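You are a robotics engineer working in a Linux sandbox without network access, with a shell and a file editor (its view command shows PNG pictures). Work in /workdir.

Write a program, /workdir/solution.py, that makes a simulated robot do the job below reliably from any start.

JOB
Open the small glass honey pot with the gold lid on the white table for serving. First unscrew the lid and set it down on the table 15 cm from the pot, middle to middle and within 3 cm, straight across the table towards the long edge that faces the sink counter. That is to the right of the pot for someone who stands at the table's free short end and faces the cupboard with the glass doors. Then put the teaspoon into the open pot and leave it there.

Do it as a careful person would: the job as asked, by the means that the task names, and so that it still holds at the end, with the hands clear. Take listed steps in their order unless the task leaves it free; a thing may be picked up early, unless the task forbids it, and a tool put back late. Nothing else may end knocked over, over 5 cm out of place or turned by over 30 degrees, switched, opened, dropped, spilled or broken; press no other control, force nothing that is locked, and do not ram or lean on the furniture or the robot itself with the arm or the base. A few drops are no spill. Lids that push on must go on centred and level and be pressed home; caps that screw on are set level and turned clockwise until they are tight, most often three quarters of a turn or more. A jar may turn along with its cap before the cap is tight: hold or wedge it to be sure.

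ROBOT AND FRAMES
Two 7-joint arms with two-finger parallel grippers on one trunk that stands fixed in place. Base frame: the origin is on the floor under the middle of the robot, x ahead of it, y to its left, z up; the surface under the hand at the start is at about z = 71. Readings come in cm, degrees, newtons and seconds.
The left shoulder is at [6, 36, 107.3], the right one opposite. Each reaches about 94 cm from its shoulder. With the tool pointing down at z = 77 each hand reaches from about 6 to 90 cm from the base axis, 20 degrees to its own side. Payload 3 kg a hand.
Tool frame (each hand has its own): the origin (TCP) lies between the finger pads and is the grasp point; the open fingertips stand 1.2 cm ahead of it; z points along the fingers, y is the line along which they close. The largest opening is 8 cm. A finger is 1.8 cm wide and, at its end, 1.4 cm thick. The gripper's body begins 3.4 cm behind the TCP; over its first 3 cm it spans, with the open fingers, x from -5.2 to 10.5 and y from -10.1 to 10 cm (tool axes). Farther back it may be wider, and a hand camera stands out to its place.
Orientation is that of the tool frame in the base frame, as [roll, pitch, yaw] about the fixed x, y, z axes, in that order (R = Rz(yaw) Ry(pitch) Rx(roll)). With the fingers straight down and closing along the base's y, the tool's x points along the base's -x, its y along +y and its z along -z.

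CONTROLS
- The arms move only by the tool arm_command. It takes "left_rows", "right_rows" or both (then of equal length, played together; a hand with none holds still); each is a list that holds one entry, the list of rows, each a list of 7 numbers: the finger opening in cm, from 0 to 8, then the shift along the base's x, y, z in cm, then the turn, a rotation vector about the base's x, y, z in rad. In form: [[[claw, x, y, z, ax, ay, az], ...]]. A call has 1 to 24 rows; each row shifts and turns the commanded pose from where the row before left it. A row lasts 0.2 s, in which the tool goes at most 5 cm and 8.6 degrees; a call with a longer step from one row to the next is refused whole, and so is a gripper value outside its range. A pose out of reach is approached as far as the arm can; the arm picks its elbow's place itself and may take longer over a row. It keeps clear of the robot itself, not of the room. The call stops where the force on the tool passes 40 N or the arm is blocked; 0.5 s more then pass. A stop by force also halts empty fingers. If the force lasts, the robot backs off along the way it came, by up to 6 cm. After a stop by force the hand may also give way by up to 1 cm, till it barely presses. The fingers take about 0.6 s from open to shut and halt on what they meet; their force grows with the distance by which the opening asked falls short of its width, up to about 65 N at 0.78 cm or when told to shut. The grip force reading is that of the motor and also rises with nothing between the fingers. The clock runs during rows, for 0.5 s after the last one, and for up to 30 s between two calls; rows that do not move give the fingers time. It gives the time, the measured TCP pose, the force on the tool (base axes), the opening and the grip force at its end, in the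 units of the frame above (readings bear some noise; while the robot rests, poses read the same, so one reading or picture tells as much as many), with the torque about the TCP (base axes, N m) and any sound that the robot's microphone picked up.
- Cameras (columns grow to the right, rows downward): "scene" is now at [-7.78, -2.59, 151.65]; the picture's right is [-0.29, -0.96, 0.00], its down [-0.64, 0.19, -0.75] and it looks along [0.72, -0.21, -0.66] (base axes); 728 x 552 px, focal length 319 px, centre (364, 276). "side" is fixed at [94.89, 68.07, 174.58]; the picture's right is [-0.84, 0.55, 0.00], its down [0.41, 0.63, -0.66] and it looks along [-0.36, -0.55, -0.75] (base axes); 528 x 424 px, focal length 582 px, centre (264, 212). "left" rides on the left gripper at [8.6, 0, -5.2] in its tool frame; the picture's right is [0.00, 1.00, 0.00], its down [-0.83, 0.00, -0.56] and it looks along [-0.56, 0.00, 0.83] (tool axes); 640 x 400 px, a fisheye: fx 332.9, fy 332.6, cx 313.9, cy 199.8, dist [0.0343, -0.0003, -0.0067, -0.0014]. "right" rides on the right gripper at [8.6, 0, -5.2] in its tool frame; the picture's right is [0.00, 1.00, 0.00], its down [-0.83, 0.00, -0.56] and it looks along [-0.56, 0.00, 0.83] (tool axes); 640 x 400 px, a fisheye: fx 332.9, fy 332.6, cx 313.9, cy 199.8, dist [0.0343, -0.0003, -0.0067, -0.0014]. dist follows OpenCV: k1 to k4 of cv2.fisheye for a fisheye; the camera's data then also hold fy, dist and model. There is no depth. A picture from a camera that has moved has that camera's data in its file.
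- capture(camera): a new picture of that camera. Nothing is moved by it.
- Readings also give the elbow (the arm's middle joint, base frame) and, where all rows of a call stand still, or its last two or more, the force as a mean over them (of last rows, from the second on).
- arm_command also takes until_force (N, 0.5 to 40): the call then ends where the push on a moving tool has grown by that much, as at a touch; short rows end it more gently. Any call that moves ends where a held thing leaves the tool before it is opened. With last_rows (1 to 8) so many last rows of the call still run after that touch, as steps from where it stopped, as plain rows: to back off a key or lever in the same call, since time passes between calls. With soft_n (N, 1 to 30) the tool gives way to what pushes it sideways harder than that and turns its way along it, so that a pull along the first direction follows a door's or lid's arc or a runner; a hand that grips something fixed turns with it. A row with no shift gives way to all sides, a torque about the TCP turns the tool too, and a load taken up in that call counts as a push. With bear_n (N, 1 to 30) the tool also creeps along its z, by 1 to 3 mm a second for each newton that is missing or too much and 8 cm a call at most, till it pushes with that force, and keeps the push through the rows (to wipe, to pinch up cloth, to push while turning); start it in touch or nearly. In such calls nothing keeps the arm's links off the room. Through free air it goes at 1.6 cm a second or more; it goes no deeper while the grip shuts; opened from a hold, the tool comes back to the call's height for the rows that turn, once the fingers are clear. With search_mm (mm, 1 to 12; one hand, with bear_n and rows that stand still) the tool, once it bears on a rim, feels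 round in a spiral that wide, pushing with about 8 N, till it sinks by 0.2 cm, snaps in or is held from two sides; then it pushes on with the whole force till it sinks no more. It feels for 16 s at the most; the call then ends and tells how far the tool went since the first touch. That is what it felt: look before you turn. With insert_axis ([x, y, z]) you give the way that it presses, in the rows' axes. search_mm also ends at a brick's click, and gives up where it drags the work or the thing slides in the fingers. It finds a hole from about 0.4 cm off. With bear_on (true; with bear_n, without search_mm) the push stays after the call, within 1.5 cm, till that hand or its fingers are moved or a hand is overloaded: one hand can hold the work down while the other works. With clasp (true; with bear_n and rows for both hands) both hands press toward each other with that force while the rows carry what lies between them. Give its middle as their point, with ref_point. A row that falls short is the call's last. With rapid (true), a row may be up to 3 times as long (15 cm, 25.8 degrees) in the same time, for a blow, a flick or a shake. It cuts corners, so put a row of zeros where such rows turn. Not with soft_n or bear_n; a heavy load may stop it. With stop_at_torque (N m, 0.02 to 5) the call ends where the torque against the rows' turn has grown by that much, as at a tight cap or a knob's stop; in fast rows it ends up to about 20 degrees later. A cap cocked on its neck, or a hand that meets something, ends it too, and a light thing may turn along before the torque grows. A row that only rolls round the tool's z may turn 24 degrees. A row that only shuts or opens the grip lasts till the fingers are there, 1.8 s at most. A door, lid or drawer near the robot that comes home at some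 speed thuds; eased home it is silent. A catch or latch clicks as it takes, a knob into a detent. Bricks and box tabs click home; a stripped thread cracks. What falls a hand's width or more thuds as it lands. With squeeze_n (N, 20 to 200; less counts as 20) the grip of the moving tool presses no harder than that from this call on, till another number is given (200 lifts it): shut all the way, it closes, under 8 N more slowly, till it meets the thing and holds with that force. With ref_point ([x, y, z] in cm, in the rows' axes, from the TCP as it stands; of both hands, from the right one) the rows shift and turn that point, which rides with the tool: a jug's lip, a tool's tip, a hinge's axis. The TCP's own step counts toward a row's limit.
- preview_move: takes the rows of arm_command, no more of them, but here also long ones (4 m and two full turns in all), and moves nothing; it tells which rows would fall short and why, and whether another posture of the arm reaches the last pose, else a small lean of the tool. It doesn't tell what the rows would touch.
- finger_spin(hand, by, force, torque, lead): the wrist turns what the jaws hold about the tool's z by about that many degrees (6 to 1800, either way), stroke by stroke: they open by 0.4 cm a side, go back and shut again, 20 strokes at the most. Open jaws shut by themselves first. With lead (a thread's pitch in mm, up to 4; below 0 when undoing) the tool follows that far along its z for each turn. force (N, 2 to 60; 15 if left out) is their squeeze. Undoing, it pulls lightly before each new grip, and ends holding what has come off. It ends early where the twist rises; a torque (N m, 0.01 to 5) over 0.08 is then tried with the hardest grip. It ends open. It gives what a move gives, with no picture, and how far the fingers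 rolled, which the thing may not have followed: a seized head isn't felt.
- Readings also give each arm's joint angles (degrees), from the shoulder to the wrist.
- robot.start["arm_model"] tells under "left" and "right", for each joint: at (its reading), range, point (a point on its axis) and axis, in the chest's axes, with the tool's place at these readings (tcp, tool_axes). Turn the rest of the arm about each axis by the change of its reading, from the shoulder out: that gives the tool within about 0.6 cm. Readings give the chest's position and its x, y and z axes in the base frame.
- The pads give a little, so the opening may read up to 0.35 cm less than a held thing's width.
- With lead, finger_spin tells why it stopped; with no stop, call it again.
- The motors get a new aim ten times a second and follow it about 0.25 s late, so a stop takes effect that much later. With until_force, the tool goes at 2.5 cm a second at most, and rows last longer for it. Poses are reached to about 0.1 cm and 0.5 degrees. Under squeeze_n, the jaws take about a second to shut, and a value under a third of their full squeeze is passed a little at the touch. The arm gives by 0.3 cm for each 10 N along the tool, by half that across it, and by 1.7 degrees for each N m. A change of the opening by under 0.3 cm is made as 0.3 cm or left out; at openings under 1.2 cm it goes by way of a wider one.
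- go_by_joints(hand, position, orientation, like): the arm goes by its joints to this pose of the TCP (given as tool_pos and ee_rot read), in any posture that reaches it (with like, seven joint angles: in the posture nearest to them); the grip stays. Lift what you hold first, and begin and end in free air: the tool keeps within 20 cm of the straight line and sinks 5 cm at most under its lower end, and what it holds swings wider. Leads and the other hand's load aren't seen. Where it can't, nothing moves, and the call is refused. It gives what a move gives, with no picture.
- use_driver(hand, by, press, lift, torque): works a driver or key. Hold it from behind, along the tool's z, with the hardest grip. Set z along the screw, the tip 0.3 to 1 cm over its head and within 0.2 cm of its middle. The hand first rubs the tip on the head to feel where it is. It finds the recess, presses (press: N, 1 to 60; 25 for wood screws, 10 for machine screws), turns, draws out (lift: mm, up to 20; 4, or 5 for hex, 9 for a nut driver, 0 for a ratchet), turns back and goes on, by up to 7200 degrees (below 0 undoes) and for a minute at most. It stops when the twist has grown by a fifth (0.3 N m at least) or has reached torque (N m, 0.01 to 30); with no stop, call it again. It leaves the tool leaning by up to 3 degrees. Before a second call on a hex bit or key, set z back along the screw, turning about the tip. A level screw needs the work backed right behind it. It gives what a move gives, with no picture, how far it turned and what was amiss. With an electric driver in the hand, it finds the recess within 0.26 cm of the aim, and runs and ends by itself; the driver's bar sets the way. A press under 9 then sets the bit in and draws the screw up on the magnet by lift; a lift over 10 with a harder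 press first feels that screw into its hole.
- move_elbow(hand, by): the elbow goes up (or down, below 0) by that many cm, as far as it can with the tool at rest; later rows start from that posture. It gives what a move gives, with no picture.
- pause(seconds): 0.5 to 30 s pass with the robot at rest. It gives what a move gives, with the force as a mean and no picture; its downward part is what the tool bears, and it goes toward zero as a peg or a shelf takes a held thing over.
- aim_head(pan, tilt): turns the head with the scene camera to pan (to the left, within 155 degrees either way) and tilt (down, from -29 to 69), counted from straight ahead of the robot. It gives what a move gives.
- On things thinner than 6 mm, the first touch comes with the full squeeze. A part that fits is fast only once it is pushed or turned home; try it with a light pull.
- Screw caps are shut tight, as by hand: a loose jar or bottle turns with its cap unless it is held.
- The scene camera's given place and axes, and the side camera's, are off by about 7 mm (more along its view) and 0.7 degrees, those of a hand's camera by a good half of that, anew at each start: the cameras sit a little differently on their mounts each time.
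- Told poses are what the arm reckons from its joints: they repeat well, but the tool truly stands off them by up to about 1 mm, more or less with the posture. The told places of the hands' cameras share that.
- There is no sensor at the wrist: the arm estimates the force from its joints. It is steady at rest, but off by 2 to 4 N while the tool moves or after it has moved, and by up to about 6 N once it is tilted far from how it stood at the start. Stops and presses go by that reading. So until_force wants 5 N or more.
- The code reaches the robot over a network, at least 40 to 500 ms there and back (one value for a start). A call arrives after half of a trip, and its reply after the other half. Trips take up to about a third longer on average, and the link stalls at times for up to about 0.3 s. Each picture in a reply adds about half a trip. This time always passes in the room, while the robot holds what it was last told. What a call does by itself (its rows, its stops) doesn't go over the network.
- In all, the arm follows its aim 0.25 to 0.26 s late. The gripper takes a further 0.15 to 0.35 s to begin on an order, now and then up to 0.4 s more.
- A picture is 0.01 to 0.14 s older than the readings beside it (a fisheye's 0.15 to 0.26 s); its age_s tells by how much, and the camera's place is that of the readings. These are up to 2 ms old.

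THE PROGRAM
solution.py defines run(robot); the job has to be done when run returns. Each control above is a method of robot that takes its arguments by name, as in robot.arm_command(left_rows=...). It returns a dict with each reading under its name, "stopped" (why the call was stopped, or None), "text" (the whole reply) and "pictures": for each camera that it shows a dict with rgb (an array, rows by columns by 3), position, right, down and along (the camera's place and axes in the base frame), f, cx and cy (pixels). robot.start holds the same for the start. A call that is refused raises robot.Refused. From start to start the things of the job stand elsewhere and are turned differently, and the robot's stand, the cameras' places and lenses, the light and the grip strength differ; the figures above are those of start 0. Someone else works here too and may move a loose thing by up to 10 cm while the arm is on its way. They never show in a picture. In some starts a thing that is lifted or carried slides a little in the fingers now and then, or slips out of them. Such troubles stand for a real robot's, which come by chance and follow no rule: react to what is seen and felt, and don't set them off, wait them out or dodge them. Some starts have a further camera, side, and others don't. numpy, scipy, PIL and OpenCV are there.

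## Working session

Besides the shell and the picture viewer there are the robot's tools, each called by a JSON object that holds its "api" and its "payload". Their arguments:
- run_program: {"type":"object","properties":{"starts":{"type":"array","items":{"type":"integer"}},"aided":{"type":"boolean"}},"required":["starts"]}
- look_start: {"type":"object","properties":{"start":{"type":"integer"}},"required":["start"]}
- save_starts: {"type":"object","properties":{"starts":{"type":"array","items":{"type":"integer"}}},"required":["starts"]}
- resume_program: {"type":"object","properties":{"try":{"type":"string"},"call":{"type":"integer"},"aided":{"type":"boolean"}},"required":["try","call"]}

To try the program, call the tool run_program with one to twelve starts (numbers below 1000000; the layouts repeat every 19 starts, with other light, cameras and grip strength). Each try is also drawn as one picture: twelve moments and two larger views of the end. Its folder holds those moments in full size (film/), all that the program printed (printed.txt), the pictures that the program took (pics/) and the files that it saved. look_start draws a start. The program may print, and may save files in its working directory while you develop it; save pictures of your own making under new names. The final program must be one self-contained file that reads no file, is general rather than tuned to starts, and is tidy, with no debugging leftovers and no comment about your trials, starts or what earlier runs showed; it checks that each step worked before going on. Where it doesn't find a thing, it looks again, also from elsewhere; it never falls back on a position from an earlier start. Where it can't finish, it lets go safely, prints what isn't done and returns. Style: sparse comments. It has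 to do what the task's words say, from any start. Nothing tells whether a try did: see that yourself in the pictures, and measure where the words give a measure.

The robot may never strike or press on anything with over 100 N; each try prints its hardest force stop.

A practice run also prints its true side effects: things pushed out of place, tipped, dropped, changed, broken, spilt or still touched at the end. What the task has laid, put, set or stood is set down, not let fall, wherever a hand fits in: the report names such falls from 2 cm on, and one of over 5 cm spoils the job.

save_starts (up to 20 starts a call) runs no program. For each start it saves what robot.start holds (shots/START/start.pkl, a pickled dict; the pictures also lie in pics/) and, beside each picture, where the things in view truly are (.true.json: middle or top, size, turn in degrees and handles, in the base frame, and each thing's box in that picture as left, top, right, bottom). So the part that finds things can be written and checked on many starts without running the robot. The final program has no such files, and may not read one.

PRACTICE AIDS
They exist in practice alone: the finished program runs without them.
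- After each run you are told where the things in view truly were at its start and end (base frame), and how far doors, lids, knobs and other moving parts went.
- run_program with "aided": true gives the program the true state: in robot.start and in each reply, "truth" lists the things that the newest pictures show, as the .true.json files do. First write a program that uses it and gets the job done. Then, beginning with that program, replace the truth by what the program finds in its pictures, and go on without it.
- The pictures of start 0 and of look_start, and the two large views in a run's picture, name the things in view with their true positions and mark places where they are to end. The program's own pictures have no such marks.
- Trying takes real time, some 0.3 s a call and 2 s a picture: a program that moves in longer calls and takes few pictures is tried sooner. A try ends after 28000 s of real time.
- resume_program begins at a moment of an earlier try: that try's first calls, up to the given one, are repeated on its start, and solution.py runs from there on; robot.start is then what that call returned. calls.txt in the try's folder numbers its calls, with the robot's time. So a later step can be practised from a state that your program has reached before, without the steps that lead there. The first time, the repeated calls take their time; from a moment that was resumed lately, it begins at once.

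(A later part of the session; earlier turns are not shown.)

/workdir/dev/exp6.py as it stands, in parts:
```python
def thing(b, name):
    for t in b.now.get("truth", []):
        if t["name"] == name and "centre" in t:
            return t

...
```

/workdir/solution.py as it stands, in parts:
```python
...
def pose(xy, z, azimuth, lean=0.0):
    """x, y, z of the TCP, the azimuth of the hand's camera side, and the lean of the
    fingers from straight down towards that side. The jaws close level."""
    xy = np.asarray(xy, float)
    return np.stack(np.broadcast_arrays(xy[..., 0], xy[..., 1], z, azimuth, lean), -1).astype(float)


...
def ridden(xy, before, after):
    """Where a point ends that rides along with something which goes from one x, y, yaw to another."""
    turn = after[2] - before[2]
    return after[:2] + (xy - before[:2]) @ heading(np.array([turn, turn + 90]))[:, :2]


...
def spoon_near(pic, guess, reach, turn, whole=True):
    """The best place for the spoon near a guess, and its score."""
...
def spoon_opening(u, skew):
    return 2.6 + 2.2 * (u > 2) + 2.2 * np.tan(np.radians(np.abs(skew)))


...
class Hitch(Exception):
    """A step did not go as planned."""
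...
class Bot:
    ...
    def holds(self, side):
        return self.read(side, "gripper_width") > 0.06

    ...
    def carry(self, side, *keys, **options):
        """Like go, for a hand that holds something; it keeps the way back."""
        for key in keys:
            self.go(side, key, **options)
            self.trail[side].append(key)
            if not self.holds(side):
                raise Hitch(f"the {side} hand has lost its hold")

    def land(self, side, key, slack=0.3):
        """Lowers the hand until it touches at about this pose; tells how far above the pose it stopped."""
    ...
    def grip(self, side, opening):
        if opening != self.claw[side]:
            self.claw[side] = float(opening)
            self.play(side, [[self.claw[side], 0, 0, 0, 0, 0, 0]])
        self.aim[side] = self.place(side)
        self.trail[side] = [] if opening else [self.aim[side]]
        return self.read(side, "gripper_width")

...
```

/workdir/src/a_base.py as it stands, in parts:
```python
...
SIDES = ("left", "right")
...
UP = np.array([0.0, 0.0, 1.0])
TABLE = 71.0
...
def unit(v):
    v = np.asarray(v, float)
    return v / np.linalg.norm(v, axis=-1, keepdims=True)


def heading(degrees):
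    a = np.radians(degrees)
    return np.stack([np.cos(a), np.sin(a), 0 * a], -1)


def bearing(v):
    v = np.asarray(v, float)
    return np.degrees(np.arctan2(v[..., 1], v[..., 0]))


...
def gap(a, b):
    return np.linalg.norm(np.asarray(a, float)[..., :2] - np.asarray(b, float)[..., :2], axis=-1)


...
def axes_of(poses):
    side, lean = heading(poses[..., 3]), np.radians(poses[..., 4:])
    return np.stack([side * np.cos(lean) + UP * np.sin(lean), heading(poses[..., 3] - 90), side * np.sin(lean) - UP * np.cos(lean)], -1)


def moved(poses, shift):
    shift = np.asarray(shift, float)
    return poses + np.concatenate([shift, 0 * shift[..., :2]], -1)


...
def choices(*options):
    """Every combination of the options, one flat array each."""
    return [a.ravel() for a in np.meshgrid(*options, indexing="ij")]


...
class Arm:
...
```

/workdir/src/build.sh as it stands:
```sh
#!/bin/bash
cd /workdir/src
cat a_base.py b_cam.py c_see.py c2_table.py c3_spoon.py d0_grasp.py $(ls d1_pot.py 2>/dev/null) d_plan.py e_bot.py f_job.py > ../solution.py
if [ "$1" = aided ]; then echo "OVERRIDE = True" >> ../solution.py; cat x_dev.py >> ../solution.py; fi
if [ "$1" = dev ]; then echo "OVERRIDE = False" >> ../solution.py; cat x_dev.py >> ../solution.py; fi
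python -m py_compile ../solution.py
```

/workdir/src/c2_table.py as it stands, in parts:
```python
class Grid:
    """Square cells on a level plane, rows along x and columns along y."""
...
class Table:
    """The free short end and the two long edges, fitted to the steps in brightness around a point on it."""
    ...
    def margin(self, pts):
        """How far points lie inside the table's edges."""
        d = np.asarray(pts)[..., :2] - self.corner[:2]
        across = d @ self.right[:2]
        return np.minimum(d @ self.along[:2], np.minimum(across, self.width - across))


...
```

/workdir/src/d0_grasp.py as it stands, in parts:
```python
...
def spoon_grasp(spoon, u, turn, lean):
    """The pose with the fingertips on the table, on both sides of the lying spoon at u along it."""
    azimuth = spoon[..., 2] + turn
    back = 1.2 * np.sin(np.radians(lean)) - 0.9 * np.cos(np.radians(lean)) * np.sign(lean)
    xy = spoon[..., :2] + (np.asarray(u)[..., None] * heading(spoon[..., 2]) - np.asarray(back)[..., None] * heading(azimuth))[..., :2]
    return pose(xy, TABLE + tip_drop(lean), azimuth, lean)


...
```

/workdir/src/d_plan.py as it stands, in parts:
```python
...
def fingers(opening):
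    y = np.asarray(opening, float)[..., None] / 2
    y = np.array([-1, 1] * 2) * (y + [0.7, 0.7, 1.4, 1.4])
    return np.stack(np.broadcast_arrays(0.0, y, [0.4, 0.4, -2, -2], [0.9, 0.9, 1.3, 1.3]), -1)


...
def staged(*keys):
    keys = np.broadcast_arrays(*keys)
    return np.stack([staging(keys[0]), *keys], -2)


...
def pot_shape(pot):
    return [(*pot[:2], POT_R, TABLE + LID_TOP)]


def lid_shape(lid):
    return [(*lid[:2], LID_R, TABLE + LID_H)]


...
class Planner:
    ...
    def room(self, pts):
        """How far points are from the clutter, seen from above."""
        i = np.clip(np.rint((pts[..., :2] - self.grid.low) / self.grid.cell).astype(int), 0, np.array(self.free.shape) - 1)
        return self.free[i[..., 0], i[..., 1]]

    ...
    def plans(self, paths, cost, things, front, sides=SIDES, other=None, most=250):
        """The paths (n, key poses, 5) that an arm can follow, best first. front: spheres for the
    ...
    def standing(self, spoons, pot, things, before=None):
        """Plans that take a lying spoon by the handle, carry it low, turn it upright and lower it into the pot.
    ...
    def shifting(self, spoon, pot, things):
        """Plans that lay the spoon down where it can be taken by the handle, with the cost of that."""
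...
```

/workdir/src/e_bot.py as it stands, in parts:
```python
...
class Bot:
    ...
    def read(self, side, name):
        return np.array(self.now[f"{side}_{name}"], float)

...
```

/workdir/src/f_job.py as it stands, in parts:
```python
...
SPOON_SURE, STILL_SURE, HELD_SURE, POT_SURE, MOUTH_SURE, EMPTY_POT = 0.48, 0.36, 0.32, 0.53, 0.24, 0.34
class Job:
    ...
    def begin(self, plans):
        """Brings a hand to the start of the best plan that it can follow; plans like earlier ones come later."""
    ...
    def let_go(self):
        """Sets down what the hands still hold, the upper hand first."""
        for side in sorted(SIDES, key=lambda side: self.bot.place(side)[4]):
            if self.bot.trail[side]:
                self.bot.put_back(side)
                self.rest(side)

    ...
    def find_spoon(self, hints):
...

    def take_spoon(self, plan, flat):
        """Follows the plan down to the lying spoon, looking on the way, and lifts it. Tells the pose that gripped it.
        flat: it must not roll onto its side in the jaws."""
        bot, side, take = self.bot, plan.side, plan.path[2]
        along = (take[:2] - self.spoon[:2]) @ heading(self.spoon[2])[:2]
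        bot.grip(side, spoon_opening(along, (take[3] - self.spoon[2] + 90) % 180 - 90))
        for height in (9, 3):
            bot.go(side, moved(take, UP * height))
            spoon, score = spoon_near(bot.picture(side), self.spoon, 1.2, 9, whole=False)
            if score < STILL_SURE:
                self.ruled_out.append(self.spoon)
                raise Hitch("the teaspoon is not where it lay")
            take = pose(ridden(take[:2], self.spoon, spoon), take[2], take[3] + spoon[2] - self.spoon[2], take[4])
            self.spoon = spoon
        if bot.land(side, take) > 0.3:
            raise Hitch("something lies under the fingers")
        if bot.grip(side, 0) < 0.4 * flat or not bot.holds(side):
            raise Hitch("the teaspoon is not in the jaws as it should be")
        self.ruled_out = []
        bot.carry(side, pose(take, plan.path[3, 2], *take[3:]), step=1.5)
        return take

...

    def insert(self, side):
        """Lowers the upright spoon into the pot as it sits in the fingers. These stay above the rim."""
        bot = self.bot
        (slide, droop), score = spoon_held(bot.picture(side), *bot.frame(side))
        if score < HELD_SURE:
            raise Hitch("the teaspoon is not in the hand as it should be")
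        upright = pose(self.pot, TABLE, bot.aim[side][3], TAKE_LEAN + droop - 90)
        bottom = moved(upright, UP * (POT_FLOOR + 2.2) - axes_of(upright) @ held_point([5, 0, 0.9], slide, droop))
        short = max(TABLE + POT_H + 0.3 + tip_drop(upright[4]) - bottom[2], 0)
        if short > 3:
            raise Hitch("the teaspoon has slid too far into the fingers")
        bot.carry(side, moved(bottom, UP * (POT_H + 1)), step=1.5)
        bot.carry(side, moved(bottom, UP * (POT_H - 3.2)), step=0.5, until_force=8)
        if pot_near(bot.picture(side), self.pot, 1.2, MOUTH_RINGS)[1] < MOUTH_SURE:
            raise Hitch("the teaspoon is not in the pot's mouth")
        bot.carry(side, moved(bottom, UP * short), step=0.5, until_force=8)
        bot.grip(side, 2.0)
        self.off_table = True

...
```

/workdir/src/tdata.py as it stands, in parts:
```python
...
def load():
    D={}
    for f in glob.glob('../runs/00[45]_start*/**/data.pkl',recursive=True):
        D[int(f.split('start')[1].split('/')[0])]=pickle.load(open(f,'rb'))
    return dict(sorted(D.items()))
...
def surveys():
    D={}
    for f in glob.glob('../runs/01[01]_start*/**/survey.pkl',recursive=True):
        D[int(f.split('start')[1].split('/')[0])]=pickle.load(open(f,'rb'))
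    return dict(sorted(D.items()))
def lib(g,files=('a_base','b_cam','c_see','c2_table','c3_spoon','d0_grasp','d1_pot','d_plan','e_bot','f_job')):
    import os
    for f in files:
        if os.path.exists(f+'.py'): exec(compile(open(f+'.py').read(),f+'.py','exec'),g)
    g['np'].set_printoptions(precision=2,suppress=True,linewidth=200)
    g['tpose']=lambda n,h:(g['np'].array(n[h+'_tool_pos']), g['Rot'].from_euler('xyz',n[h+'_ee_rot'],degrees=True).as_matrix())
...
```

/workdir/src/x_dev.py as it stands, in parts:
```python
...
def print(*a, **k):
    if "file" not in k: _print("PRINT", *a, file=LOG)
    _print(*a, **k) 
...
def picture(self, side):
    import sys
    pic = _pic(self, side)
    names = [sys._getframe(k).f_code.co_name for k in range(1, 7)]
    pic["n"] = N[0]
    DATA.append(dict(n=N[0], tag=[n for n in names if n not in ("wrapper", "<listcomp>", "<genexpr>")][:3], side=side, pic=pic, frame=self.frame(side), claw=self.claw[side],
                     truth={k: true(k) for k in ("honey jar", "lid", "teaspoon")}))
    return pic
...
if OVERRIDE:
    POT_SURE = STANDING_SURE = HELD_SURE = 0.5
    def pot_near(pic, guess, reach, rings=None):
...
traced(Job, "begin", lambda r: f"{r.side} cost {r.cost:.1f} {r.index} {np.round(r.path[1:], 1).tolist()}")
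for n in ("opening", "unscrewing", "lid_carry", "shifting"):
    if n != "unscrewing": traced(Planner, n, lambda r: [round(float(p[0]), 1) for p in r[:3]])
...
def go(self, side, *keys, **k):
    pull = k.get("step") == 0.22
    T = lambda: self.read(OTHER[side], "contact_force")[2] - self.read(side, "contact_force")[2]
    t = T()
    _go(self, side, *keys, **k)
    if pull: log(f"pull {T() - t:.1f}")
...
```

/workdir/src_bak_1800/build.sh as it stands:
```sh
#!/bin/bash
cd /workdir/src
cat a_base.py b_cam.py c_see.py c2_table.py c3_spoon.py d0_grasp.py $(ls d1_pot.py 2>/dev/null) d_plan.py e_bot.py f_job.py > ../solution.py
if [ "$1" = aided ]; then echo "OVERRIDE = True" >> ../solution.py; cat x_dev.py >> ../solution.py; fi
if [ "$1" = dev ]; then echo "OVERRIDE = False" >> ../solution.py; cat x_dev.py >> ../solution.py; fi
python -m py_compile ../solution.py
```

```bash
cd /workdir/runs && grep VIEWS 026_*/log.txt | cut -c1-160; grep -nE 'PRINT|spoon_near|shifting|^begin|STOP|SOUND' 026_start5017/log.txt | cut -c1-260 | sed -n 1,200p | awk 'NR>12' | head -70
```

```text
026_start5002/log.txt:VIEWS [0.4, 0.1, 0.16, 0.28, 0.16, 0.35] [56.3  9.2 71.7 48.   0. ]
026_start5002/log.txt:VIEWS [0.08, 0.53, 0.87, 0.35, 0.87, 0.39] [ 86.2  -1.3  78.2 107.   78. ]
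026_start5005/log.txt:VIEWS [0.07, 0.26, 0.08, 0.32, 0.11, 0.3] [ 79.   24.8  71.7 -16.    0. ]
026_start5005/log.txt:VIEWS [0.22, 0.3, 0.86, 0.3, 0.4, 0.86] [79.  -3.9 78.2 90.  77. ]
026_start5007/log.txt:VIEWS [0.1, 0.25, 0.14, 0.3, 0.24, 0.25] [ 89.4  -6.3  71.7 172.    0. ]
026_start5007/log.txt:VIEWS [0.11, 0.97, 0.75, 0.78, 0.82, 0.67] [ 87.1   5.7  78.2 159.   79. ]
026_start5009/log.txt:VIEWS [0.1, 0.11, 0.14, 0.18, 0.34, 0.12] [ 87.7  18.8  71.7 -58.    0. ]
026_start5009/log.txt:VIEWS [0.17, 0.54, 0.85, 0.36, 0.42, 0.55] [73.8 22.8 78.2 61.  79. ]
026_start5010/log.txt:VIEWS [0.05, 0.25, 0.21, 0.3, 0.3, 0.12] [  85.7   26.    71.7 -108.     0. ]
026_start5010/log.txt:VIEWS [0.81, 0.82, 0.6, 0.9, 0.56, 0.75] [  76.3    8.5   78.2 -140.    80. ]
026_start5011/log.txt:VIEWS [0.02, 0.07, 0.12, 0.2, 0.31, 0.18] [ 82.7   1.6  71.7 125.    0. ]
026_start5011/log.txt:VIEWS [0.32, 0.7, 0.48, 0.43, 0.85, 0.51] [71.7 -5.2 78.2 75.  78. ]
026_start5014/log.txt:VIEWS [0.03, 0.13, 0.29, 0.16, 0.27, 0.25] [76.7  4.1 71.7 77.   0. ]
026_start5014/log.txt:VIEWS [0.13, 0.46, 0.65, 0.29, 0.83, 0.85] [64.7  0.2 78.2 91.  79. ]
026_start5015/log.txt:VIEWS [0.09, 0.14, 0.29, 0.1, 0.09, 0.26] [ 57.4  12.7  71.7 -12.    0. ]
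026_start5015/log.txt:VIEWS [0.26, 0.7, 0.59, 0.51, 0.8, 0.79] [ 60.6  -1.   78.2 -17.   78. ]
026_start5016/log.txt:VIEWS [0.1, 0.13, 0.04, 0.18, 0.17, 0.18] [77.6  2.8 71.7 83.   0. ]
026_start5016/log.txt:VIEWS [0.13, 0.77, 0.6, 0.52, 0.71, 0.25] [58.9  7.2 78.2 24.  80. ]
026_start5017/log.txt:VIEWS [0.01, 0.08, 0.22, 0.18, 0.15, 0.08] [83.4 13.3 71.7 81.   0. ]
026_start5017/log.txt:VIEWS [0.42, 0.11, 0.77, 0.78, 0.45, 0.53] [ 68.7   2.1  78.2 -77.   80. ]
026_start5018/log.txt:VIEWS [0.1, 0.13, 0.12, 0.2, 0.27, 0.24] [  82.    -3.7   71.7 -124.     0. ]
026_start5018/log.txt:VIEWS [0.13, 0.51, 0.45, 0.46, 0.71, 0.72] [51.1  3.4 78.2 35.  80. ]
026_start5019/log.txt:VIEWS [0.08, 0.17, 0.25, 0.27, 0.37, 0.2] [ 91.   26.8  71.7 -47.    0. ]
026_start5019/log.txt:VIEWS [0.54, 0.71, 0.64, 0.4, 0.27, 0.67] [  82.1   13.3   78.2 -113.    78. ]
130:begin (0.0s) -> left cost 0.3 12 [[60.5, 15.3, 97.1, 120.0, -26.1]]
139:begin (0.0s) -> right cost 0.3 24 [[60.5, -14.2, 97.1, 240.0, -26.1]]
147:begin (0.0s) -> right cost 0.6 30 [[77.5, -14.2, 97.1, 300.0, -26.1]]
156:begin (0.0s) -> left cost 0.6 6 [[77.5, 15.3, 97.1, 60.0, -26.1]]
165:begin (0.0s) -> left cost 0.6 6 [[82.6, 11.4, 90.7, 60.0, 15.5]]
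169:spoon_near (0.1s) -> ((array([83.66, 13.8 , 81.  ]), np.float64(0.6635920951855181)), array([83.4, 13.3, 71.7, 81. ,  0. ]))
170:spoon_near (0.1s) -> ((array([62.83, 13.35, 53.  ]), np.float64(0.31759599848061987)), array([83.4, 13.3, 71.7, 81. ,  0. ]))
171:spoon_near (0.1s) -> ((array([60.01,  8.83, -1.  ]), np.float64(0.3413442816136354)), array([83.4, 13.3, 71.7, 81. ,  0. ]))
172:spoon_near (0.1s) -> ((array([ 83.58,  13.95, -84.  ]), np.float64(0.3019704373520227)), array([83.4, 13.3, 71.7, 81. ,  0. ]))
173:shifting (1.9s) -> [5.5, 5.9, 5.9]
178:begin (0.0s) -> left cost 5.5 4614 [[83.8, 14.6, 81.5, 51.0, 35.0], [83.8, 14.6, 72.5, 51.0, 35.0], [83.8, 14.6, 74.7, 51.0, 35.0], [83.8, 15.0, 74.7, 46.8, 35.0], [83.7, 15.4, 74.7, 30.0, 35.0], [83.7, 15.4, 72.5, 30.0, 35.0]]
182:spoon_near (0.1s) -> ((array([83.36, 13.4 , 84.  ]), np.float64(0.5727808663488164)), array([83.4, 13.3, 71.7, 81. ,  0. ]))
185:spoon_near (0.1s) -> ((array([83.66, 13.6 , 81.  ]), np.float64(0.7995992481131287)), array([83.4, 13.3, 71.7, 81. ,  0. ]))
187:    139 244s arm_c left n16 [83.77 14.41 72.49 51.   35.  ] w 3.84 F [0.2 2.2 2.7] q [ 19.  79.   3.  46. -47.  53. -80.] STOP stopped in row 13 (left hand): the force on the tool changed by as much as was asked; the commanded pose now l
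193:    145 254s arm_c left n17 [83.81 15.46 72.52 29.8  35.  ] w 0.46 F [3.1 1.6 1.8] q [ 15.  70.   3.  64. -56.  32. -90.] STOP stopped in row 14 (left hand): the force on the tool changed by as much as was asked; the commanded pose now l
199:begin (0.0s) -> left cost 0.0 18 [[67.3, -2.9, 96.7, 180.0, 15.5]]
209:begin (0.0s) -> left cost 0.8 3 [[81.7, 13.8, 90.7, 30.0, 15.5]]
213:spoon_near (0.1s) -> ((array([83.04, 15.52, 34.  ]), np.float64(0.6004562017968257)), array([82.9, 15. , 71.7, 30. ,  5. ]))
214:spoon_near (0.1s) -> ((array([63.01, 13.18, 51.  ]), np.float64(0.32739599345916065)), array([82.9, 15. , 71.7, 30. ,  5. ]))
215:spoon_near (0.1s) -> ((array([69.19, 18.02, 33.  ]), np.float64(0.27108575183114925)), array([82.9, 15. , 71.7, 30. ,  5. ]))
216:spoon_near (0.1s) -> ((array([  82.62,   15.43, -156.  ]), np.float64(0.31027076636217676)), array([82.9, 15. , 71.7, 30. ,  5. ]))
221:begin (0.0s) -> left cost 1.6 0 [[79.7, 13.3, 81.5, 34.0, 35.0], [79.7, 13.3, 72.5, 34.0, 35.0], [79.7, 13.3, 75.5, 34.0, 35.0], [79.7, 13.3, 75.5, 34.0, 35.0], [74.5, 7.1, 90.0, 41.5, -10.0], [69.4, 1.0, 94.1, 49.0, -55.0], [69.4, 1.0, 82.5, 49.0, -55.0]]
225:spoon_near (0.1s) -> ((array([83.14, 15.22, 30.  ]), np.float64(0.7051644482348696)), array([82.9, 15. , 71.7, 30. ,  5. ]))
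228:spoon_near (0.1s) -> ((array([83.14, 15.22, 30.  ]), np.float64(0.6442656464267694)), array([82.9, 15. , 71.7, 30. ,  5. ]))
230:    170 294s arm_c left n17 [79.58 13.1  72.51 29.86 34.8 ] w 2.62 F [0.1 1.9 0.6] q [ 30.  65. -14.  77. -41.  24. -89.] STOP stopped in row 13 (left hand): the force on the tool changed by as much as was asked; the commanded pose now l
234:    174 300s arm_c left n7 [75.12  7.74 88.77 40.84 -5.2 ] w 0.0 F [0.2 2.6 1.1] q [  11.   50.   15.   71.   -8.   62. -114.] STOP stopped in row 7 (left hand): the held thing left the tool; the commanded pose is now the measured one
235:PRINT Looking again: stopped in row 7 (left hand): the held thing left the tool; the commanded pose is now the measured one
242:begin (0.0s) -> right cost 0.2 21 [[67.1, -2.0, 96.7, 210.0, 15.5]]
252:begin (0.0s) -> left cost 0.9 0 [[81.2, 15.2, 90.7, 0.0, 15.5]]
257:spoon_near (0.1s) -> ((array([ 73.16,   3.67, 145.  ]), np.float64(0.5901453180905002)), array([ 72.3,   3.1,  71.7, 149. ,   5. ]))
258:spoon_near (0.1s) -> ((array([ 74.44,   3.89, -29.  ]), np.float64(0.373186428729056)), array([ 72.3,   3.1,  71.7, 149. ,   5. ]))
259:spoon_near (0.1s) -> ((array([61.01, 11.39, 53.  ]), np.float64(0.33393535461105195)), array([ 72.3,   3.1,  71.7, 149. ,   5. ]))
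260:spoon_near (0.1s) -> ((array([ 73.1 ,   3.56, 145.  ]), np.float64(0.5305087268208943)), array([ 72.3,   3.1,  71.7, 149. ,   5. ]))
261:shifting (1.3s) -> []
262:PRINT Looking again: no safe way to get there
268:begin (0.0s) -> right cost 0.2 15 [[67.2, -4.0, 96.7, 150.0, 15.5]]
278:begin (0.0s) -> left cost 0.3 24 [[74.1, 5.3, 90.7, 240.0, 15.5]]
282:spoon_near (0.1s) -> ((array([ 72.01,   3.38, 146.  ]), np.float64(0.5569259711056033)), array([ 72.3,   3.1,  71.7, 149. ,   5. ]))
283:spoon_near (0.1s) -> ((array([ 71.45,   3.51, -48.  ]), np.float64(0.3871621374923526)), array([ 72.3,   3.1,  71.7, 149. ,   5. ]))
284:spoon_near (0.1s) -> ((array([ 73.3 ,   3.13, -21.  ]), np.float64(0.31227987593644857)), array([ 72.3,   3.1,  71.7, 149. ,   5. ]))
285:spoon_near (0.1s) -> ((array([  94.85,   14.34, -127.  ]), np.float64(0.3021833904984895)), array([ 72.3,   3.1,  71.7, 149. ,   5. ]))
286:shifting (1.5s) -> [14.3, 14.9, 15.0]
292:begin (0.0s) -> right cost 14.3 474 [[76.7, -0.0, 81.5, 101.0, 48.0], [76.7, -0.0, 72.5, 101.0, 48.0], [76.7, -0.0, 74.7, 101.0, 48.0], [76.9, -10.5, 74.7, 98.8, 48.0], [77.0, -20.9, 74.7, 90.0, 48.0], [77.0, -20.9, 72.5, 90.0, 48.0]]
296:spoon_near (0.1s) -> ((array([ 72.41,   3.28, 148.  ]), np.float64(0.6273184109546717)), array([ 72.3,   3.1,  71.7, 149. ,   5. ]))
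299:spoon_near (0.1s) -> ((array([ 72.41,   3.28, 149.  ]), np.float64(0.6178994386645419)), array([ 72.3,   3.1,  71.7, 149. ,   5. ]))
301:    216 381s arm_c right n17 [ 77.16  -0.11  72.48 103.9   47.9 ] w 4.81 F [0.9 0.6 1.7] q [10. 93. 27. 27. 22. 66. 76.] STOP stopped in row 15 (right hand): the force on the tool changed by as much as was asked; the commanded pose now 
303:PRINT Looking again: the teaspoon is not in the jaws as it should be
310:begin (0.0s) -> left cost 0.2 21 [[67.2, -1.9, 96.7, 210.0, 15.5]]
320:begin (0.0s) -> right cost 0.3 12 [[73.4, 1.6, 90.7, 120.0, 15.5]]
325:spoon_near (0.1s) -> ((array([74.7,  6.2, 94. ]), np.float64(0.6856932528135093)), array([74.8,  5.8, 71.7, 94. ,  0. ]))
326:spoon_near (0.1s) -> ((array([ 73.8 ,   5.83, -87.  ]), np.float64(0.35436836787702936)), array([74.8,  5.8, 71.7, 94. ,  0. ]))
327:spoon_near (0.1s) -> ((array([52.08,  3.25, 53.  ]), np.float64(0.362868334642342)), array([74.8,  5.8, 71.7, 94. ,  0. ]))
328:spoon_near (0.1s) -> ((array([ 92.19,  -5.43, 146.  ]), np.float64(0.2916839475705639)), array([74.8,  5.8, 71.7, 94. ,  0. ]))
329:shifting (2.0s) -> [9.4, 9.5, 9.6]
335:begin (0.0s) -> left cost 9.4 1517 [[74.7, 6.6, 81.4, 94.0, -20.0], [74.7, 6.6, 72.4, 94.0, -20.0], [74.7, 6.6, 84.4, 94.0, -20.0], [69.7, -7.1, 84.4, 105.2, -20.0], [64.7, -20.8, 84.4, 150.0, -20.0], [64.7, -20.8, 72.4, 150.0, -20.0]]
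339:spoon_near (0.1s) -> ((array([74.8,  6.3, 94. ]), np.float64(0.6575174098591129)), array([74.8,  5.8, 71.7, 94. ,  0. ]))
342:spoon_near (0.1s) -> ((array([74.8,  6.1, 95. ]), np.float64(0.5300233229301368)), array([74.8,  5.8, 71.7, 94. ,  0. ]))
344:    245 437s arm_c left n16 [ 74.74   6.48  72.47  94.9  -19.9 ] w 2.58 F [ 1.   2.4 -0.8] q [ 13.  63.  10.  77.  17.  35. -81.] STOP stopped in row 15 (left hand): the force on the tool changed by as much as was asked; the commanded pose now l
350:    251 451s arm_c left n16 [ 64.77 -20.93  72.5  150.1  -19.8 ] w 0.46 F [-2.1  1.3 -1.3] q [ 54.  74. -14.  59.  13.  30.  11.] STOP stopped in row 16 (left hand): the force on the tool changed by as much as was asked; the commanded pose now l
357:begin (0.0s) -> right cost 0.3 24 [[66.4, -1.4, 96.7, 240.0, 15.5]]
366:begin (0.0s) -> right cost 0.0 18 [[66.9, -21.0, 90.7, 180.0, 15.5]]
370:spoon_near (0.1s) -> ((array([ 65.05, -21.34, 150.  ]), np.float64(0.6578862938437458)), array([ 65.4, -21.4,  71.7, 149. ,   0. ]))
371:spoon_near (0.1s) -> ((array([ 65.1 , -21.39, 150.  ]), np.float64(0.6352342593984575)), array([ 65.4, -21.4,  71.7, 149. ,   0. ]))
372:spoon_near (0.1s) -> ((array([ 64.89, -21.24, -32.  ]), np.float64(0.2828861481106766)), array([ 65.4, -21.4,  71.7, 149. ,   0. ]))
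373:spoon_near (0.1s) -> ((array([  84.59,  -33.88, -182.  ]), np.float64(0.2713586769925809)), array([ 65.4, -21.4,  71.7, 149. ,   0. ]))
378:begin (0.0s) -> right cost 2.6 0 [[68.6, -23.4, 81.5, 150.0, 35.0], [68.6, -23.4, 72.5, 150.0, 35.0], [68.6, -23.4, 75.5, 150.0, 35.0], [68.6, -23.4, 75.5, 150.0, 35.0], [68.6, -21.0, 90.0, 217.5, -10.0], [69.4, -0.2, 94.1, 285.0, -55.0], [69.4, -0.2, 82.5
382:spoon_near (0.1s) -> ((array([ 65.35, -21.34, 150.  ]), np.float64(0.673121668647059)), array([ 65.4, -21.4,  71.7, 149. ,   0. ]))
385:spoon_near (0.1s) -> ((array([ 65.35, -21.34, 149.  ]), np.float64(0.71420295117242)), array([ 65.4, -21.4,  71.7, 149. ,   0. ]))
387:    276 490s arm_c right n16 [ 68.81 -23.38  72.5  148.9   34.9 ] w 2.58 F [ 2.1 -0.1  1.1] q [12. 64. -9. 69. 28. 79. 23.] STOP stopped in row 14 (right hand): the force on the tool changed by as much as was asked; the commanded pose now 
406:begin (0.0s) -> left cost 0.3 24 [[66.6, -1.5, 96.7, 240.0, 15.5]]
```

View /workdir/runs/026_start5017/film.png

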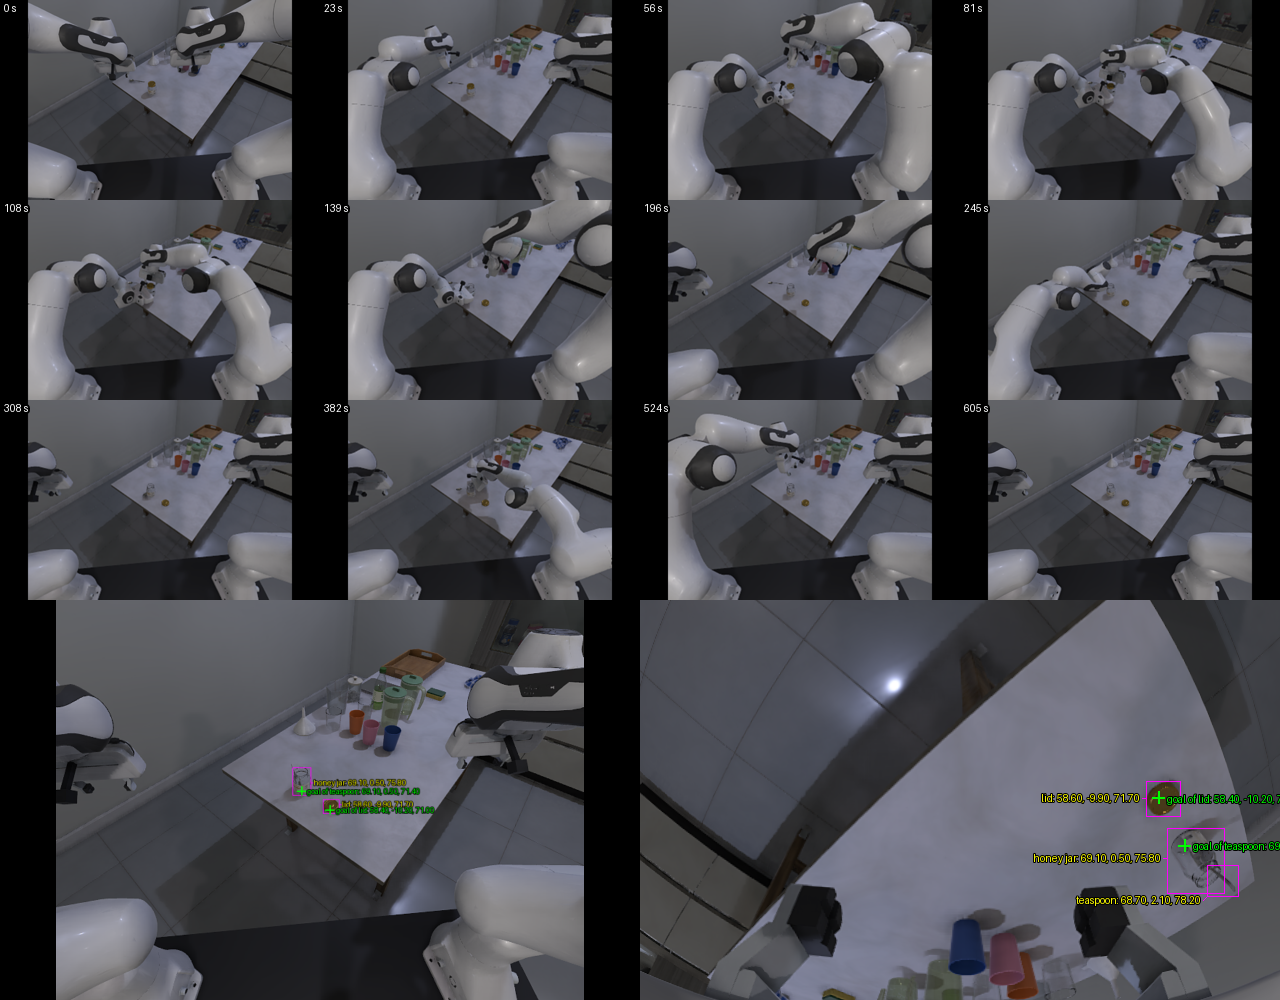

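```bash
cd /workdir/src && cat x_resume.py && cat >> d_plan.py <<'EOF'

    def raking(self, spoon, things):
        """Plans that push an end of the spoon with the shut fingers to where a hand gets at it more easily."""
        def hindrance(xy):
            space = np.min([self.room(xy)] + [gap(xy, thing) - thing[2] for thing in things if thing[3] > TABLE + 5], 0)
            reach = np.min([gap(xy, arm.shoulder) for arm in self.arms.values()], 0)
            return np.maximum(13 - space, 0) / 2 + np.maximum(reach - 72, 0) / 2 + np.maximum(8 - self.table.margin(xy), 0)

        u, way, azimuth, lean = choices([-5.5, -3.5, 4.5], [-125, -90, -55, 55, 90, 125], np.arange(0, 360, 15.0), [-20, 0, 20, 35, 48])
        point, push = spoon[:2] + u[:, None] * heading(spoon[2])[:2], heading(spoon[2] + way)[:, :2]
        gain = hindrance(point) - hindrance(point + 7 * push)
        first, last = (spoon_grasp(np.column_stack([point + d * push, azimuth]), 0, 0, lean) for d in (-3.0 - (u[:, None] > 0), 5.5))
        cost = 14 - np.minimum(gain, 3) + 99 * (gain < 1) + np.abs(np.abs(way) - 90) / 50
        return self.plans(staged(moved(first, UP * 9), first, last), cost, things, fingers(0))
EOF
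cat > t41.py <<'EOF'
import os
os.environ['OMP_NUM_THREADS']='1'; os.environ['OPENBLAS_NUM_THREADS']='1'
from tdata import *
import sys,time
from multiprocessing import Pool
lib(globals())
D=surveys()
cache=pickle.load(open('/tmp/tc.pkl','rb'))
cases=[(39,[72.3,3.1,149]),(39,[73.16,3.67,145]),(39,[74.7,4.1,144.8]),(41,[89.7,15.8,-11.8]),(41,[91.0,20.3,-95.2]),(41,[82.7,18,-173.3]),(41,[90.1,12.1,81]),(41,[92,15.9,171.9]),(48,[94.4,.7,-91.4]),(48,[93.4,-1.7,36]),(48,[90.3,3.4,-105.2]),(50,[92.1,10.3,-81.2]),(55,[83.5,-.3,80.7]),(56,[64.6,5.2,-163.5])]
def pushed(sp,a,b):
    sp=sp.copy(); d=unit(b-a); L=np.linalg.norm(b-a)
    for t in np.arange(0,L,.1):
        p=a+d*t; ax=heading(sp[2])[:2]; n=heading(sp[2]+90)[:2]
        u=(p-sp[:2])@ax; v=(p-sp[:2])@n
        if abs(u)>7.5 or abs(v)>1.6: continue
        move=(1.6-abs(v))*-np.sign(v); c=np.clip(-20/u,-12,12) if abs(u)>1e-3 else 99
        w=move/(u-c); piv=sp[:2]+c*ax; sp[2]+=np.degrees(w); sp[:2]=piv-c*heading(sp[2])[:2]
    return sp
def one(c):
    s,sp=c; d=D[s]; sp=np.array(sp,float)
    pot=np.array(d['truth']['honey jar']['centre'])
    grid=Grid([20,-70],[140,60],.5)
    T=Table.__new__(Table); T.__dict__.update(cache[s][0])
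    P=Planner({h:Arm(d['start'],h) for h in SIDES},T,grid,cache[s][1])
    th=pot_shape(pot)+lid_shape(pot+15*T.right); msg=f'{s} pot {pot[:2]}'
    for k in range(4):
        A=P.standing(sp[None],pot,th); B=P.shifting(sp,pot,th); R=P.raking(sp,th)
        c=min([p.cost for p in A+B]+[99]); r=R[0].cost if R else 99
        msg+=f'\n   {sp} grasp {c:.1f} rake {r:.1f}'
        if c<=r or r>=20: break
        p=R[0].path; tip=lambda q:(q[:3]+axes_of(q)[:,2]*.9)[:2]
        msg+=f' {R[0].side} {p[2]} -> {p[3,:2]}'
        sp=pushed(sp,tip(p[2]),tip(p[3]))
    return msg
with Pool(2) as pool: print('\n'.join(pool.map(one,cases,1)))
EOF
time python t41.py
```

```text
_run2 = run
def run(robot):
    st = robot.start
    log("start keys", list(st))
    if "left" not in st.get("pictures", {}) or "right" not in st.get("pictures", {}):
        st["pictures"] = {s: robot.capture(camera=s)["pictures"][s] for s in SIDES}
    _run2(robot)
def survey(self):
    pics = self.overview()
    lid = self.lid_in(pics)
    self.lid, self.capped, self.pot = lid[:2], lid[2] > TABLE + 5, true("honey jar")[:2]
    self.table = Table(pics, lid)
    grid = Grid((20, -70), (140, 60), 0.5)
    self.planner = Planner(self.bot.arms, self.table, grid, np.zeros(grid.xy.shape[:2], bool))
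    with suppress(Hitch):
        self.find_spoon(self.likely_spoons(pics))
    self.planner = Planner(self.bot.arms, self.table, grid, clutter(pics[:2], self.table, grid, self.things()))
Job.survey = survey
39 pot [69.   0.4]
   [ 72.3   3.1 149. ] grasp 99.0 rake 15.1 left [ 64.71   4.07  72.47 285.    48.  ] -> [73.39  7.93]
   [ 75.75   5.67 109.86] grasp 9.2 rake 13.1
39 pot [69.   0.4]
   [ 73.16   3.67 145.  ] grasp 99.0 rake 40.2
39 pot [69.   0.4]
   [ 74.7   4.1 144.8] grasp 99.0 rake 14.7 left [79.62 -2.07 72.44  0.   20.  ] -> [79.65  6.43]
   [ 75.22   7.02 191.22] grasp 8.1 rake 11.0
41 pot [81.2 11.8]
   [ 89.7  15.8 -11.8] grasp 47.5 rake 36.7
41 pot [81.2 11.8]
   [ 91.   20.3 -95.2] grasp 99.0 rake 99.0
41 pot [81.2 11.8]
   [  82.7   18.  -173.3] grasp 99.0 rake 14.5 left [ 76.13  14.16  72.47 315.    48.  ] -> [80.63 22.52]
   [  83.88   22.17 -212.8 ] grasp 8.3 rake 99.0
41 pot [81.2 11.8]
   [90.1 12.1 81. ] grasp 99.0 rake 99.0
41 pot [81.2 11.8]
   [ 92.   15.9 171.9] grasp 99.0 rake 55.7
48 pot [85.5  5.7]
   [ 94.4   0.7 -91.4] grasp 99.0 rake 99.0
48 pot [85.5  5.7]
   [93.4 -1.7 36. ] grasp 99.0 rake 99.0
48 pot [85.5  5.7]
   [  90.3    3.4 -105.2] grasp 99.0 rake 99.0
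50 pot [74.9 24.1]
   [ 92.1  10.3 -81.2] grasp 99.0 rake 99.0
55 pot [64.9  1.7]
   [83.5 -0.3 80.7] grasp 35.6 rake 41.3
56 pot [62.1 -1.4]
   [  64.6    5.2 -163.5] grasp 99.0 rake 44.3
real	0m15.000s
user	0m27.388s
sys	0m1.057s
```

```bash
cd /workdir/src && python - <<'EOF'
s=open('d_plan.py').read()
s=s[:s.index('    def raking(')]+'''    def dragging(self, spoon, things):
        """Plans that press the shut fingers on an end of the spoon and slide it to where a hand gets at it more easily."""
        def hindrance(xy):
            space = np.min([self.room(xy)] + [gap(xy, thing) - thing[2] for thing in things if thing[3] > TABLE + 5], 0)
            reach = np.min([gap(xy, arm.shoulder) for arm in self.arms.values()], 0)
            return np.maximum(13 - space, 0) / 2 + np.maximum(reach - 72, 0) / 2 + np.maximum(8 - self.table.margin(xy), 0)

        u, way, turn, lean = choices([-5.3, 4.3], np.arange(-100, 101, 25.0), np.arange(0, 360, 15.0), [-20, 0, 20, 35, 48])
        point = spoon[:2] + u[:, None] * heading(spoon[2])[:2]
        slide = 10 * np.sign(u)[:, None] * heading(spoon[2] + way)
        gain = hindrance(point) - hindrance(point + slide[:, :2])
        press = spoon_grasp(spoon, u, turn, lean)
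        cost = 14 - np.minimum(gain, 4) + 99 * (gain < 1) + np.abs(way) / 100 + np.sin(np.radians(turn)) ** 2 * (u < 0)
        return self.plans(staged(moved(press, UP * 9), press, moved(press, slide)), cost, things, fingers(0))
'''
open('d_plan.py','w').write(s)
s=open('t41.py').read()
s=s.replace('raking','dragging')
a=s.index('def pushed'); b=s.index('def one')
s=s[:a]+'''def pushed(sp,a,b):
    ax=heading(sp[2])[:2]; u=(a-sp[:2])@ax; tail=sp[:2]+(4.3 if u<0 else -6.5)*ax; L=np.linalg.norm(tail-a)
    for t in np.linspace(0,1,40):
        p=a+(b-a)*t; tail=p+unit(tail-p)*L
    ax=unit(tail-b)*(1 if u<0 else -1)
    return np.append(b-u*ax,bearing(ax))
'''+s[b:]
open('t41.py','w').write(s)
EOF
time python t41.py
```

```text
39 pot [69.   0.4]
   [ 72.3   3.1 149. ] grasp 99.0 rake 12.9 left [ 68.62   5.6   72.47 269.    48.  ] -> [75.18 13.15]
   [ 75.91   8.44 100.35] grasp 7.2 rake 42.2
39 pot [69.   0.4]
   [ 73.16   3.67 145.  ] grasp 99.0 rake 12.5 left [ 69.59   6.42  72.47 280.    48.  ] -> [76.66 13.49]
   [77.18  8.82 95.79] grasp 6.6 rake 40.3
39 pot [69.   0.4]
   [ 74.7   4.1 144.8] grasp 99.0 rake 12.1 left [ 71.06   6.84  72.47 294.8   48.  ] -> [74.52 16.23]
   [ 75.73  11.76 103.51] grasp 4.9 rake 99.0
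41 pot [81.2 11.8]
   [ 89.7  15.8 -11.8] grasp 47.5 rake 11.6 left [ 84.35  17.13  72.47 303.2   48.  ] -> [74.56 19.17]
   [ 79.87  17.63 -11.23] grasp 4.8 rake 12.2
41 pot [81.2 11.8]
   [ 91.   20.3 -95.2] grasp 99.0 rake 12.1 left [ 91.24  25.75  72.47 -35.2   48.  ] -> [84.2  32.84]
   [ 86.94  27.84 -64.57] grasp 5.0 rake 11.0
41 pot [81.2 11.8]
   [  82.7   18.  -173.3] grasp 99.0 rake 10.7 left [ 78.47  17.78  72.47 -98.3   48.  ] -> [68.54 16.62]
   [  72.8    16.53 -172.52] grasp 5.9 rake 12.0
41 pot [81.2 11.8]
   [90.1 12.1 81. ] grasp 99.0 rake 57.7
41 pot [81.2 11.8]
   [ 92.   15.9 171.9] grasp 99.0 rake 13.4 left [ 87.63  16.77  72.47 291.9   48.  ] -> [77.73 18.18]
   [ 82.06  17.03 172.6 ] grasp 11.0 rake 10.5 left [ 77.83  17.87  72.47 262.6   48.  ] -> [68.3  14.85]
   [  72.47   14.81 -171.71] grasp 6.2 rake 12.9
48 pot [85.5  5.7]
   [ 94.4   0.7 -91.4] grasp 99.0 rake 99.0
48 pot [85.5  5.7]
   [93.4 -1.7 36. ] grasp 99.0 rake 99.0
48 pot [85.5  5.7]
   [  90.3    3.4 -105.2] grasp 99.0 rake 99.0
50 pot [74.9 24.1]
   [ 92.1  10.3 -81.2] grasp 99.0 rake 99.0
55 pot [64.9  1.7]
   [83.5 -0.3 80.7] grasp 35.6 rake 13.7 left [ 84.09   4.21  72.47 290.7   48.  ] -> [74.98  8.33]
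   [ 77.32   4.34 121.99] grasp 9.6 rake 13.0
56 pot [62.1 -1.4]
   [  64.6    5.2 -163.5] grasp 99.0 rake 11.4 left [ 60.33   4.23  72.47 -58.5   48.  ] -> [50.44  5.7 ]
   [  54.98    5.31 -177.62] grasp 8.5 rake 99.0
real	0m31.402s
user	0m51.838s
sys	0m3.192s
```

```bash
cd /workdir/src && python - <<'EOF'
s=open('f_job.py').read()
a=s.index('    def take_spoon('); b=s.index('    def insert(')
s=s[:a]+'''    def reach_spoon(self, plan):
        """Follows the plan to just above the lying spoon, looking on the way. Tells the pose at the spoon."""
        bot, side, take = self.bot, plan.side, plan.path[2]
        for height in (9, 3):
            bot.go(side, moved(take, UP * height))
            spoon, score = spoon_near(bot.picture(side), self.spoon, 1.2, 9, whole=False)
            if score < STILL_SURE:
                self.ruled_out.append(self.spoon)
                raise Hitch("the teaspoon is not where it lay")
            take = pose(ridden(take[:2], self.spoon, spoon), take[2], take[3] + spoon[2] - self.spoon[2], take[4])
            self.spoon = spoon
        return take

    def take_spoon(self, plan, flat):
        """Lifts the spoon and tells the pose that gripped it. flat: it must not roll onto its side in the jaws."""
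        bot, side, take = self.bot, plan.side, plan.path[2]
        along = (take[:2] - self.spoon[:2]) @ heading(self.spoon[2])[:2]
        bot.grip(side, spoon_opening(along, (take[3] - self.spoon[2] + 90) % 180 - 90))
        take = self.reach_spoon(plan)
        if bot.land(side, take) > 0.3:
            raise Hitch("something lies under the fingers")
        if bot.grip(side, 0) < 0.4 * flat or not bot.holds(side):
            raise Hitch("the teaspoon is not in the jaws as it should be")
        self.ruled_out = []
        bot.carry(side, pose(take, plan.path[3, 2], *take[3:]), step=1.5)
        return take

    def drag_spoon(self, plan):
        bot, side, slide = self.bot, plan.side, (plan.path[3] - plan.path[2])[:3]
        bot.grip(side, 4)
        press = self.reach_spoon(plan)
        bot.grip(side, 0.3)
        if bot.land(side, press, 1.6) > 1.6:
            raise Hitch("something lies under the fingers")
        press = moved(bot.aim[side], -UP * 0.1)
        bot.go(side, press, moved(press, slide), step=0.8)
        self.spoon = self.spoon + slide

    def shift_spoon(self, plan):
        bot, side, take, put = self.bot, plan.side, self.take_spoon(plan, flat=False), plan.path[-1]
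        bot.carry(side, *plan.path[4:6])
        bot.land(side, put)
        bot.let_go(side)
        self.spoon = np.append(ridden(self.spoon[:2], take[[0, 1, 3]], put[[0, 1, 3]]), self.spoon[2] + put[3] - take[3])

    def stand_spoon(self, plan):
        self.take_spoon(plan, flat=True)
        self.spoon, self.spoon_trail = None, [self.spoon, plan.path[5], self.pot]
        self.bot.carry(plan.side, *plan.path[4:7])
        self.insert(plan.side)

    def move_spoon(self):
        """Stands the spoon in the pot; one that lies badly for that is first laid down or slid elsewhere."""
        self.find_spoon(self.spoon_trail if self.spoon is None else [self.spoon])
        things = self.things(spoon=False)
        ways = [(plan, self.stand_spoon) for plan in self.planner.standing(self.spoon[None], self.pot, things)]
        if not ways or ways[0][0].cost > 5:
            ways += [(plan, self.shift_spoon) for plan in self.planner.shifting(self.spoon, self.pot, things)]
            ways += [(plan, self.drag_spoon) for plan in self.planner.dragging(self.spoon, things)]
        chosen = self.begin([plan for plan, _ in ways])
        next(step for plan, step in ways if plan is chosen)(chosen)

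'''+s[b:]
open('f_job.py','w').write(s)
s=open('x_dev.py').read()
s=s.replace('"lid_carry", "shifting")','"lid_carry", "shifting", "dragging")').replace('STANDING_SURE = ','')
open('x_dev.py','w').write(s)
EOF
./build.sh dev && cat x_resume.py >> ../solution.py; sed -n 230,242p ../runs/026_start5017/log.txt | cut -c1-200; sed -n 172,182p ../runs/026_start5017/calls.txt | cut -c1-150
```

```text
    170 294s arm_c left n17 [79.58 13.1  72.51 29.86 34.8 ] w 2.62 F [0.1 1.9 0.6] q [ 30.  65. -14.  77. -41.  24. -89.] STOP stopped in row 13 (left hand): the force on the tool changed by as much a
    171 296s arm_c left n1 [79.58 13.1  72.52 29.86 34.9 ] w 0.67 F [1.6 1.5 0.9] q [ 30.  65. -14.  77. -41.  24. -89.]
    172 297s arm_c left n2 [79.61 13.27 75.46 30.46 34.8 ] w 0.67 F [ 1.5  2.5 -1.9] q [ 30.  60. -14.  80. -41.  25. -90.]
    173 298s arm_c left n1 [79.69 13.18 75.52 34.02 35.2 ] w 0.67 F [1.  1.6 0.7] q [ 30.  61. -14.  78. -40.  28. -87.]
    174 300s arm_c left n7 [75.12  7.74 88.77 40.84 -5.2 ] w 0.0 F [0.2 2.6 1.1] q [  11.   50.   15.   71.   -8.   62. -114.] STOP stopped in row 7 (left hand): the held thing left the tool; the comm
PRINT Looking again: stopped in row 7 (left hand): the held thing left the tool; the commanded pose is now the measured one
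    175 302s arm_c left n1 [75.13  7.75 88.76 40.84 -5.3 ] w 1.79 F [ 1.1  2.3 -0.5] q [  11.   50.   15.   71.   -8.   62. -114.]
    176 303s arm_c left n2 [75.12  7.74 90.79 40.84 -5.3 ] w 1.79 F [0.2 1.7 0.1] q [  11.   49.   16.   70.   -8.   64. -114.]
    177 304s arm_c left n4 [ 73.53   7.63 100.96  40.87  -5.2 ] w 1.79 F [-0.7  2.6 -1.5] q [  10.   40.   17.   69.   -7.   74. -114.]
    178 308s go_by left n [ 40.04  44.03 106.01 180.    -0.1 ] w 1.79 F [ 0.9  3.5 -0.3] q [ -6. -36.  -7. 154.  -4.  62. -10.]
    179 312s go_by right n [ 67.1   -1.94 100.99 209.87  15.6 ] w 8.0 F [ 2.  -1.5  1. ] q [28. 44.  3. 60. -2. 92.  0.]
    180 312s previ right n1 
begin (0.0s) -> right cost 0.2 21 [[67.1, -2.0, 96.7, 210.0, 15.5]]
172 297.3 s arm_command
173 298.3 s arm_command
174 300.3 s arm_command
175 301.6 s arm_command
176 302.8 s arm_command
177 304.4 s arm_command
178 308.0 s go_by_joints
179 311.7 s go_by_joints
180 312.0 s preview_move
181 313.3 s arm_command
182 313.6 s capture
```

{"api": "resume_program", "payload": {"try": "026_start5017", "call": 178, "aided": true}}

```text
start 5017: the program ran to its end; ended at 670 s after 198 calls; force stops 0; side effects: none; picture: runs/027_start5017/film.png
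truly, at the start (base frame, cm): honey jar middle [69.0, 0.4, 75.8], turned -135.0 degrees; lid middle [69.0, 0.4, 80.2], turned -135.0 degrees; teaspoon middle [83.4, 13.3, 71.7], turned 81.0 degrees
truly, at the end (base frame, cm): honey jar middle [69.1, 0.5, 75.8], turned -135.0 degrees; lid middle [58.6, -9.9, 71.7], turned 102.0 degrees; work table top [126.2, -46.3, 71.0], turned -135.0 degrees; teaspoon middle [70.3, 0.8, 78.0], turned -151.0 degrees; honey jar top [69.1, 0.5, 71.4], turned -135.0 degrees
Done.
```

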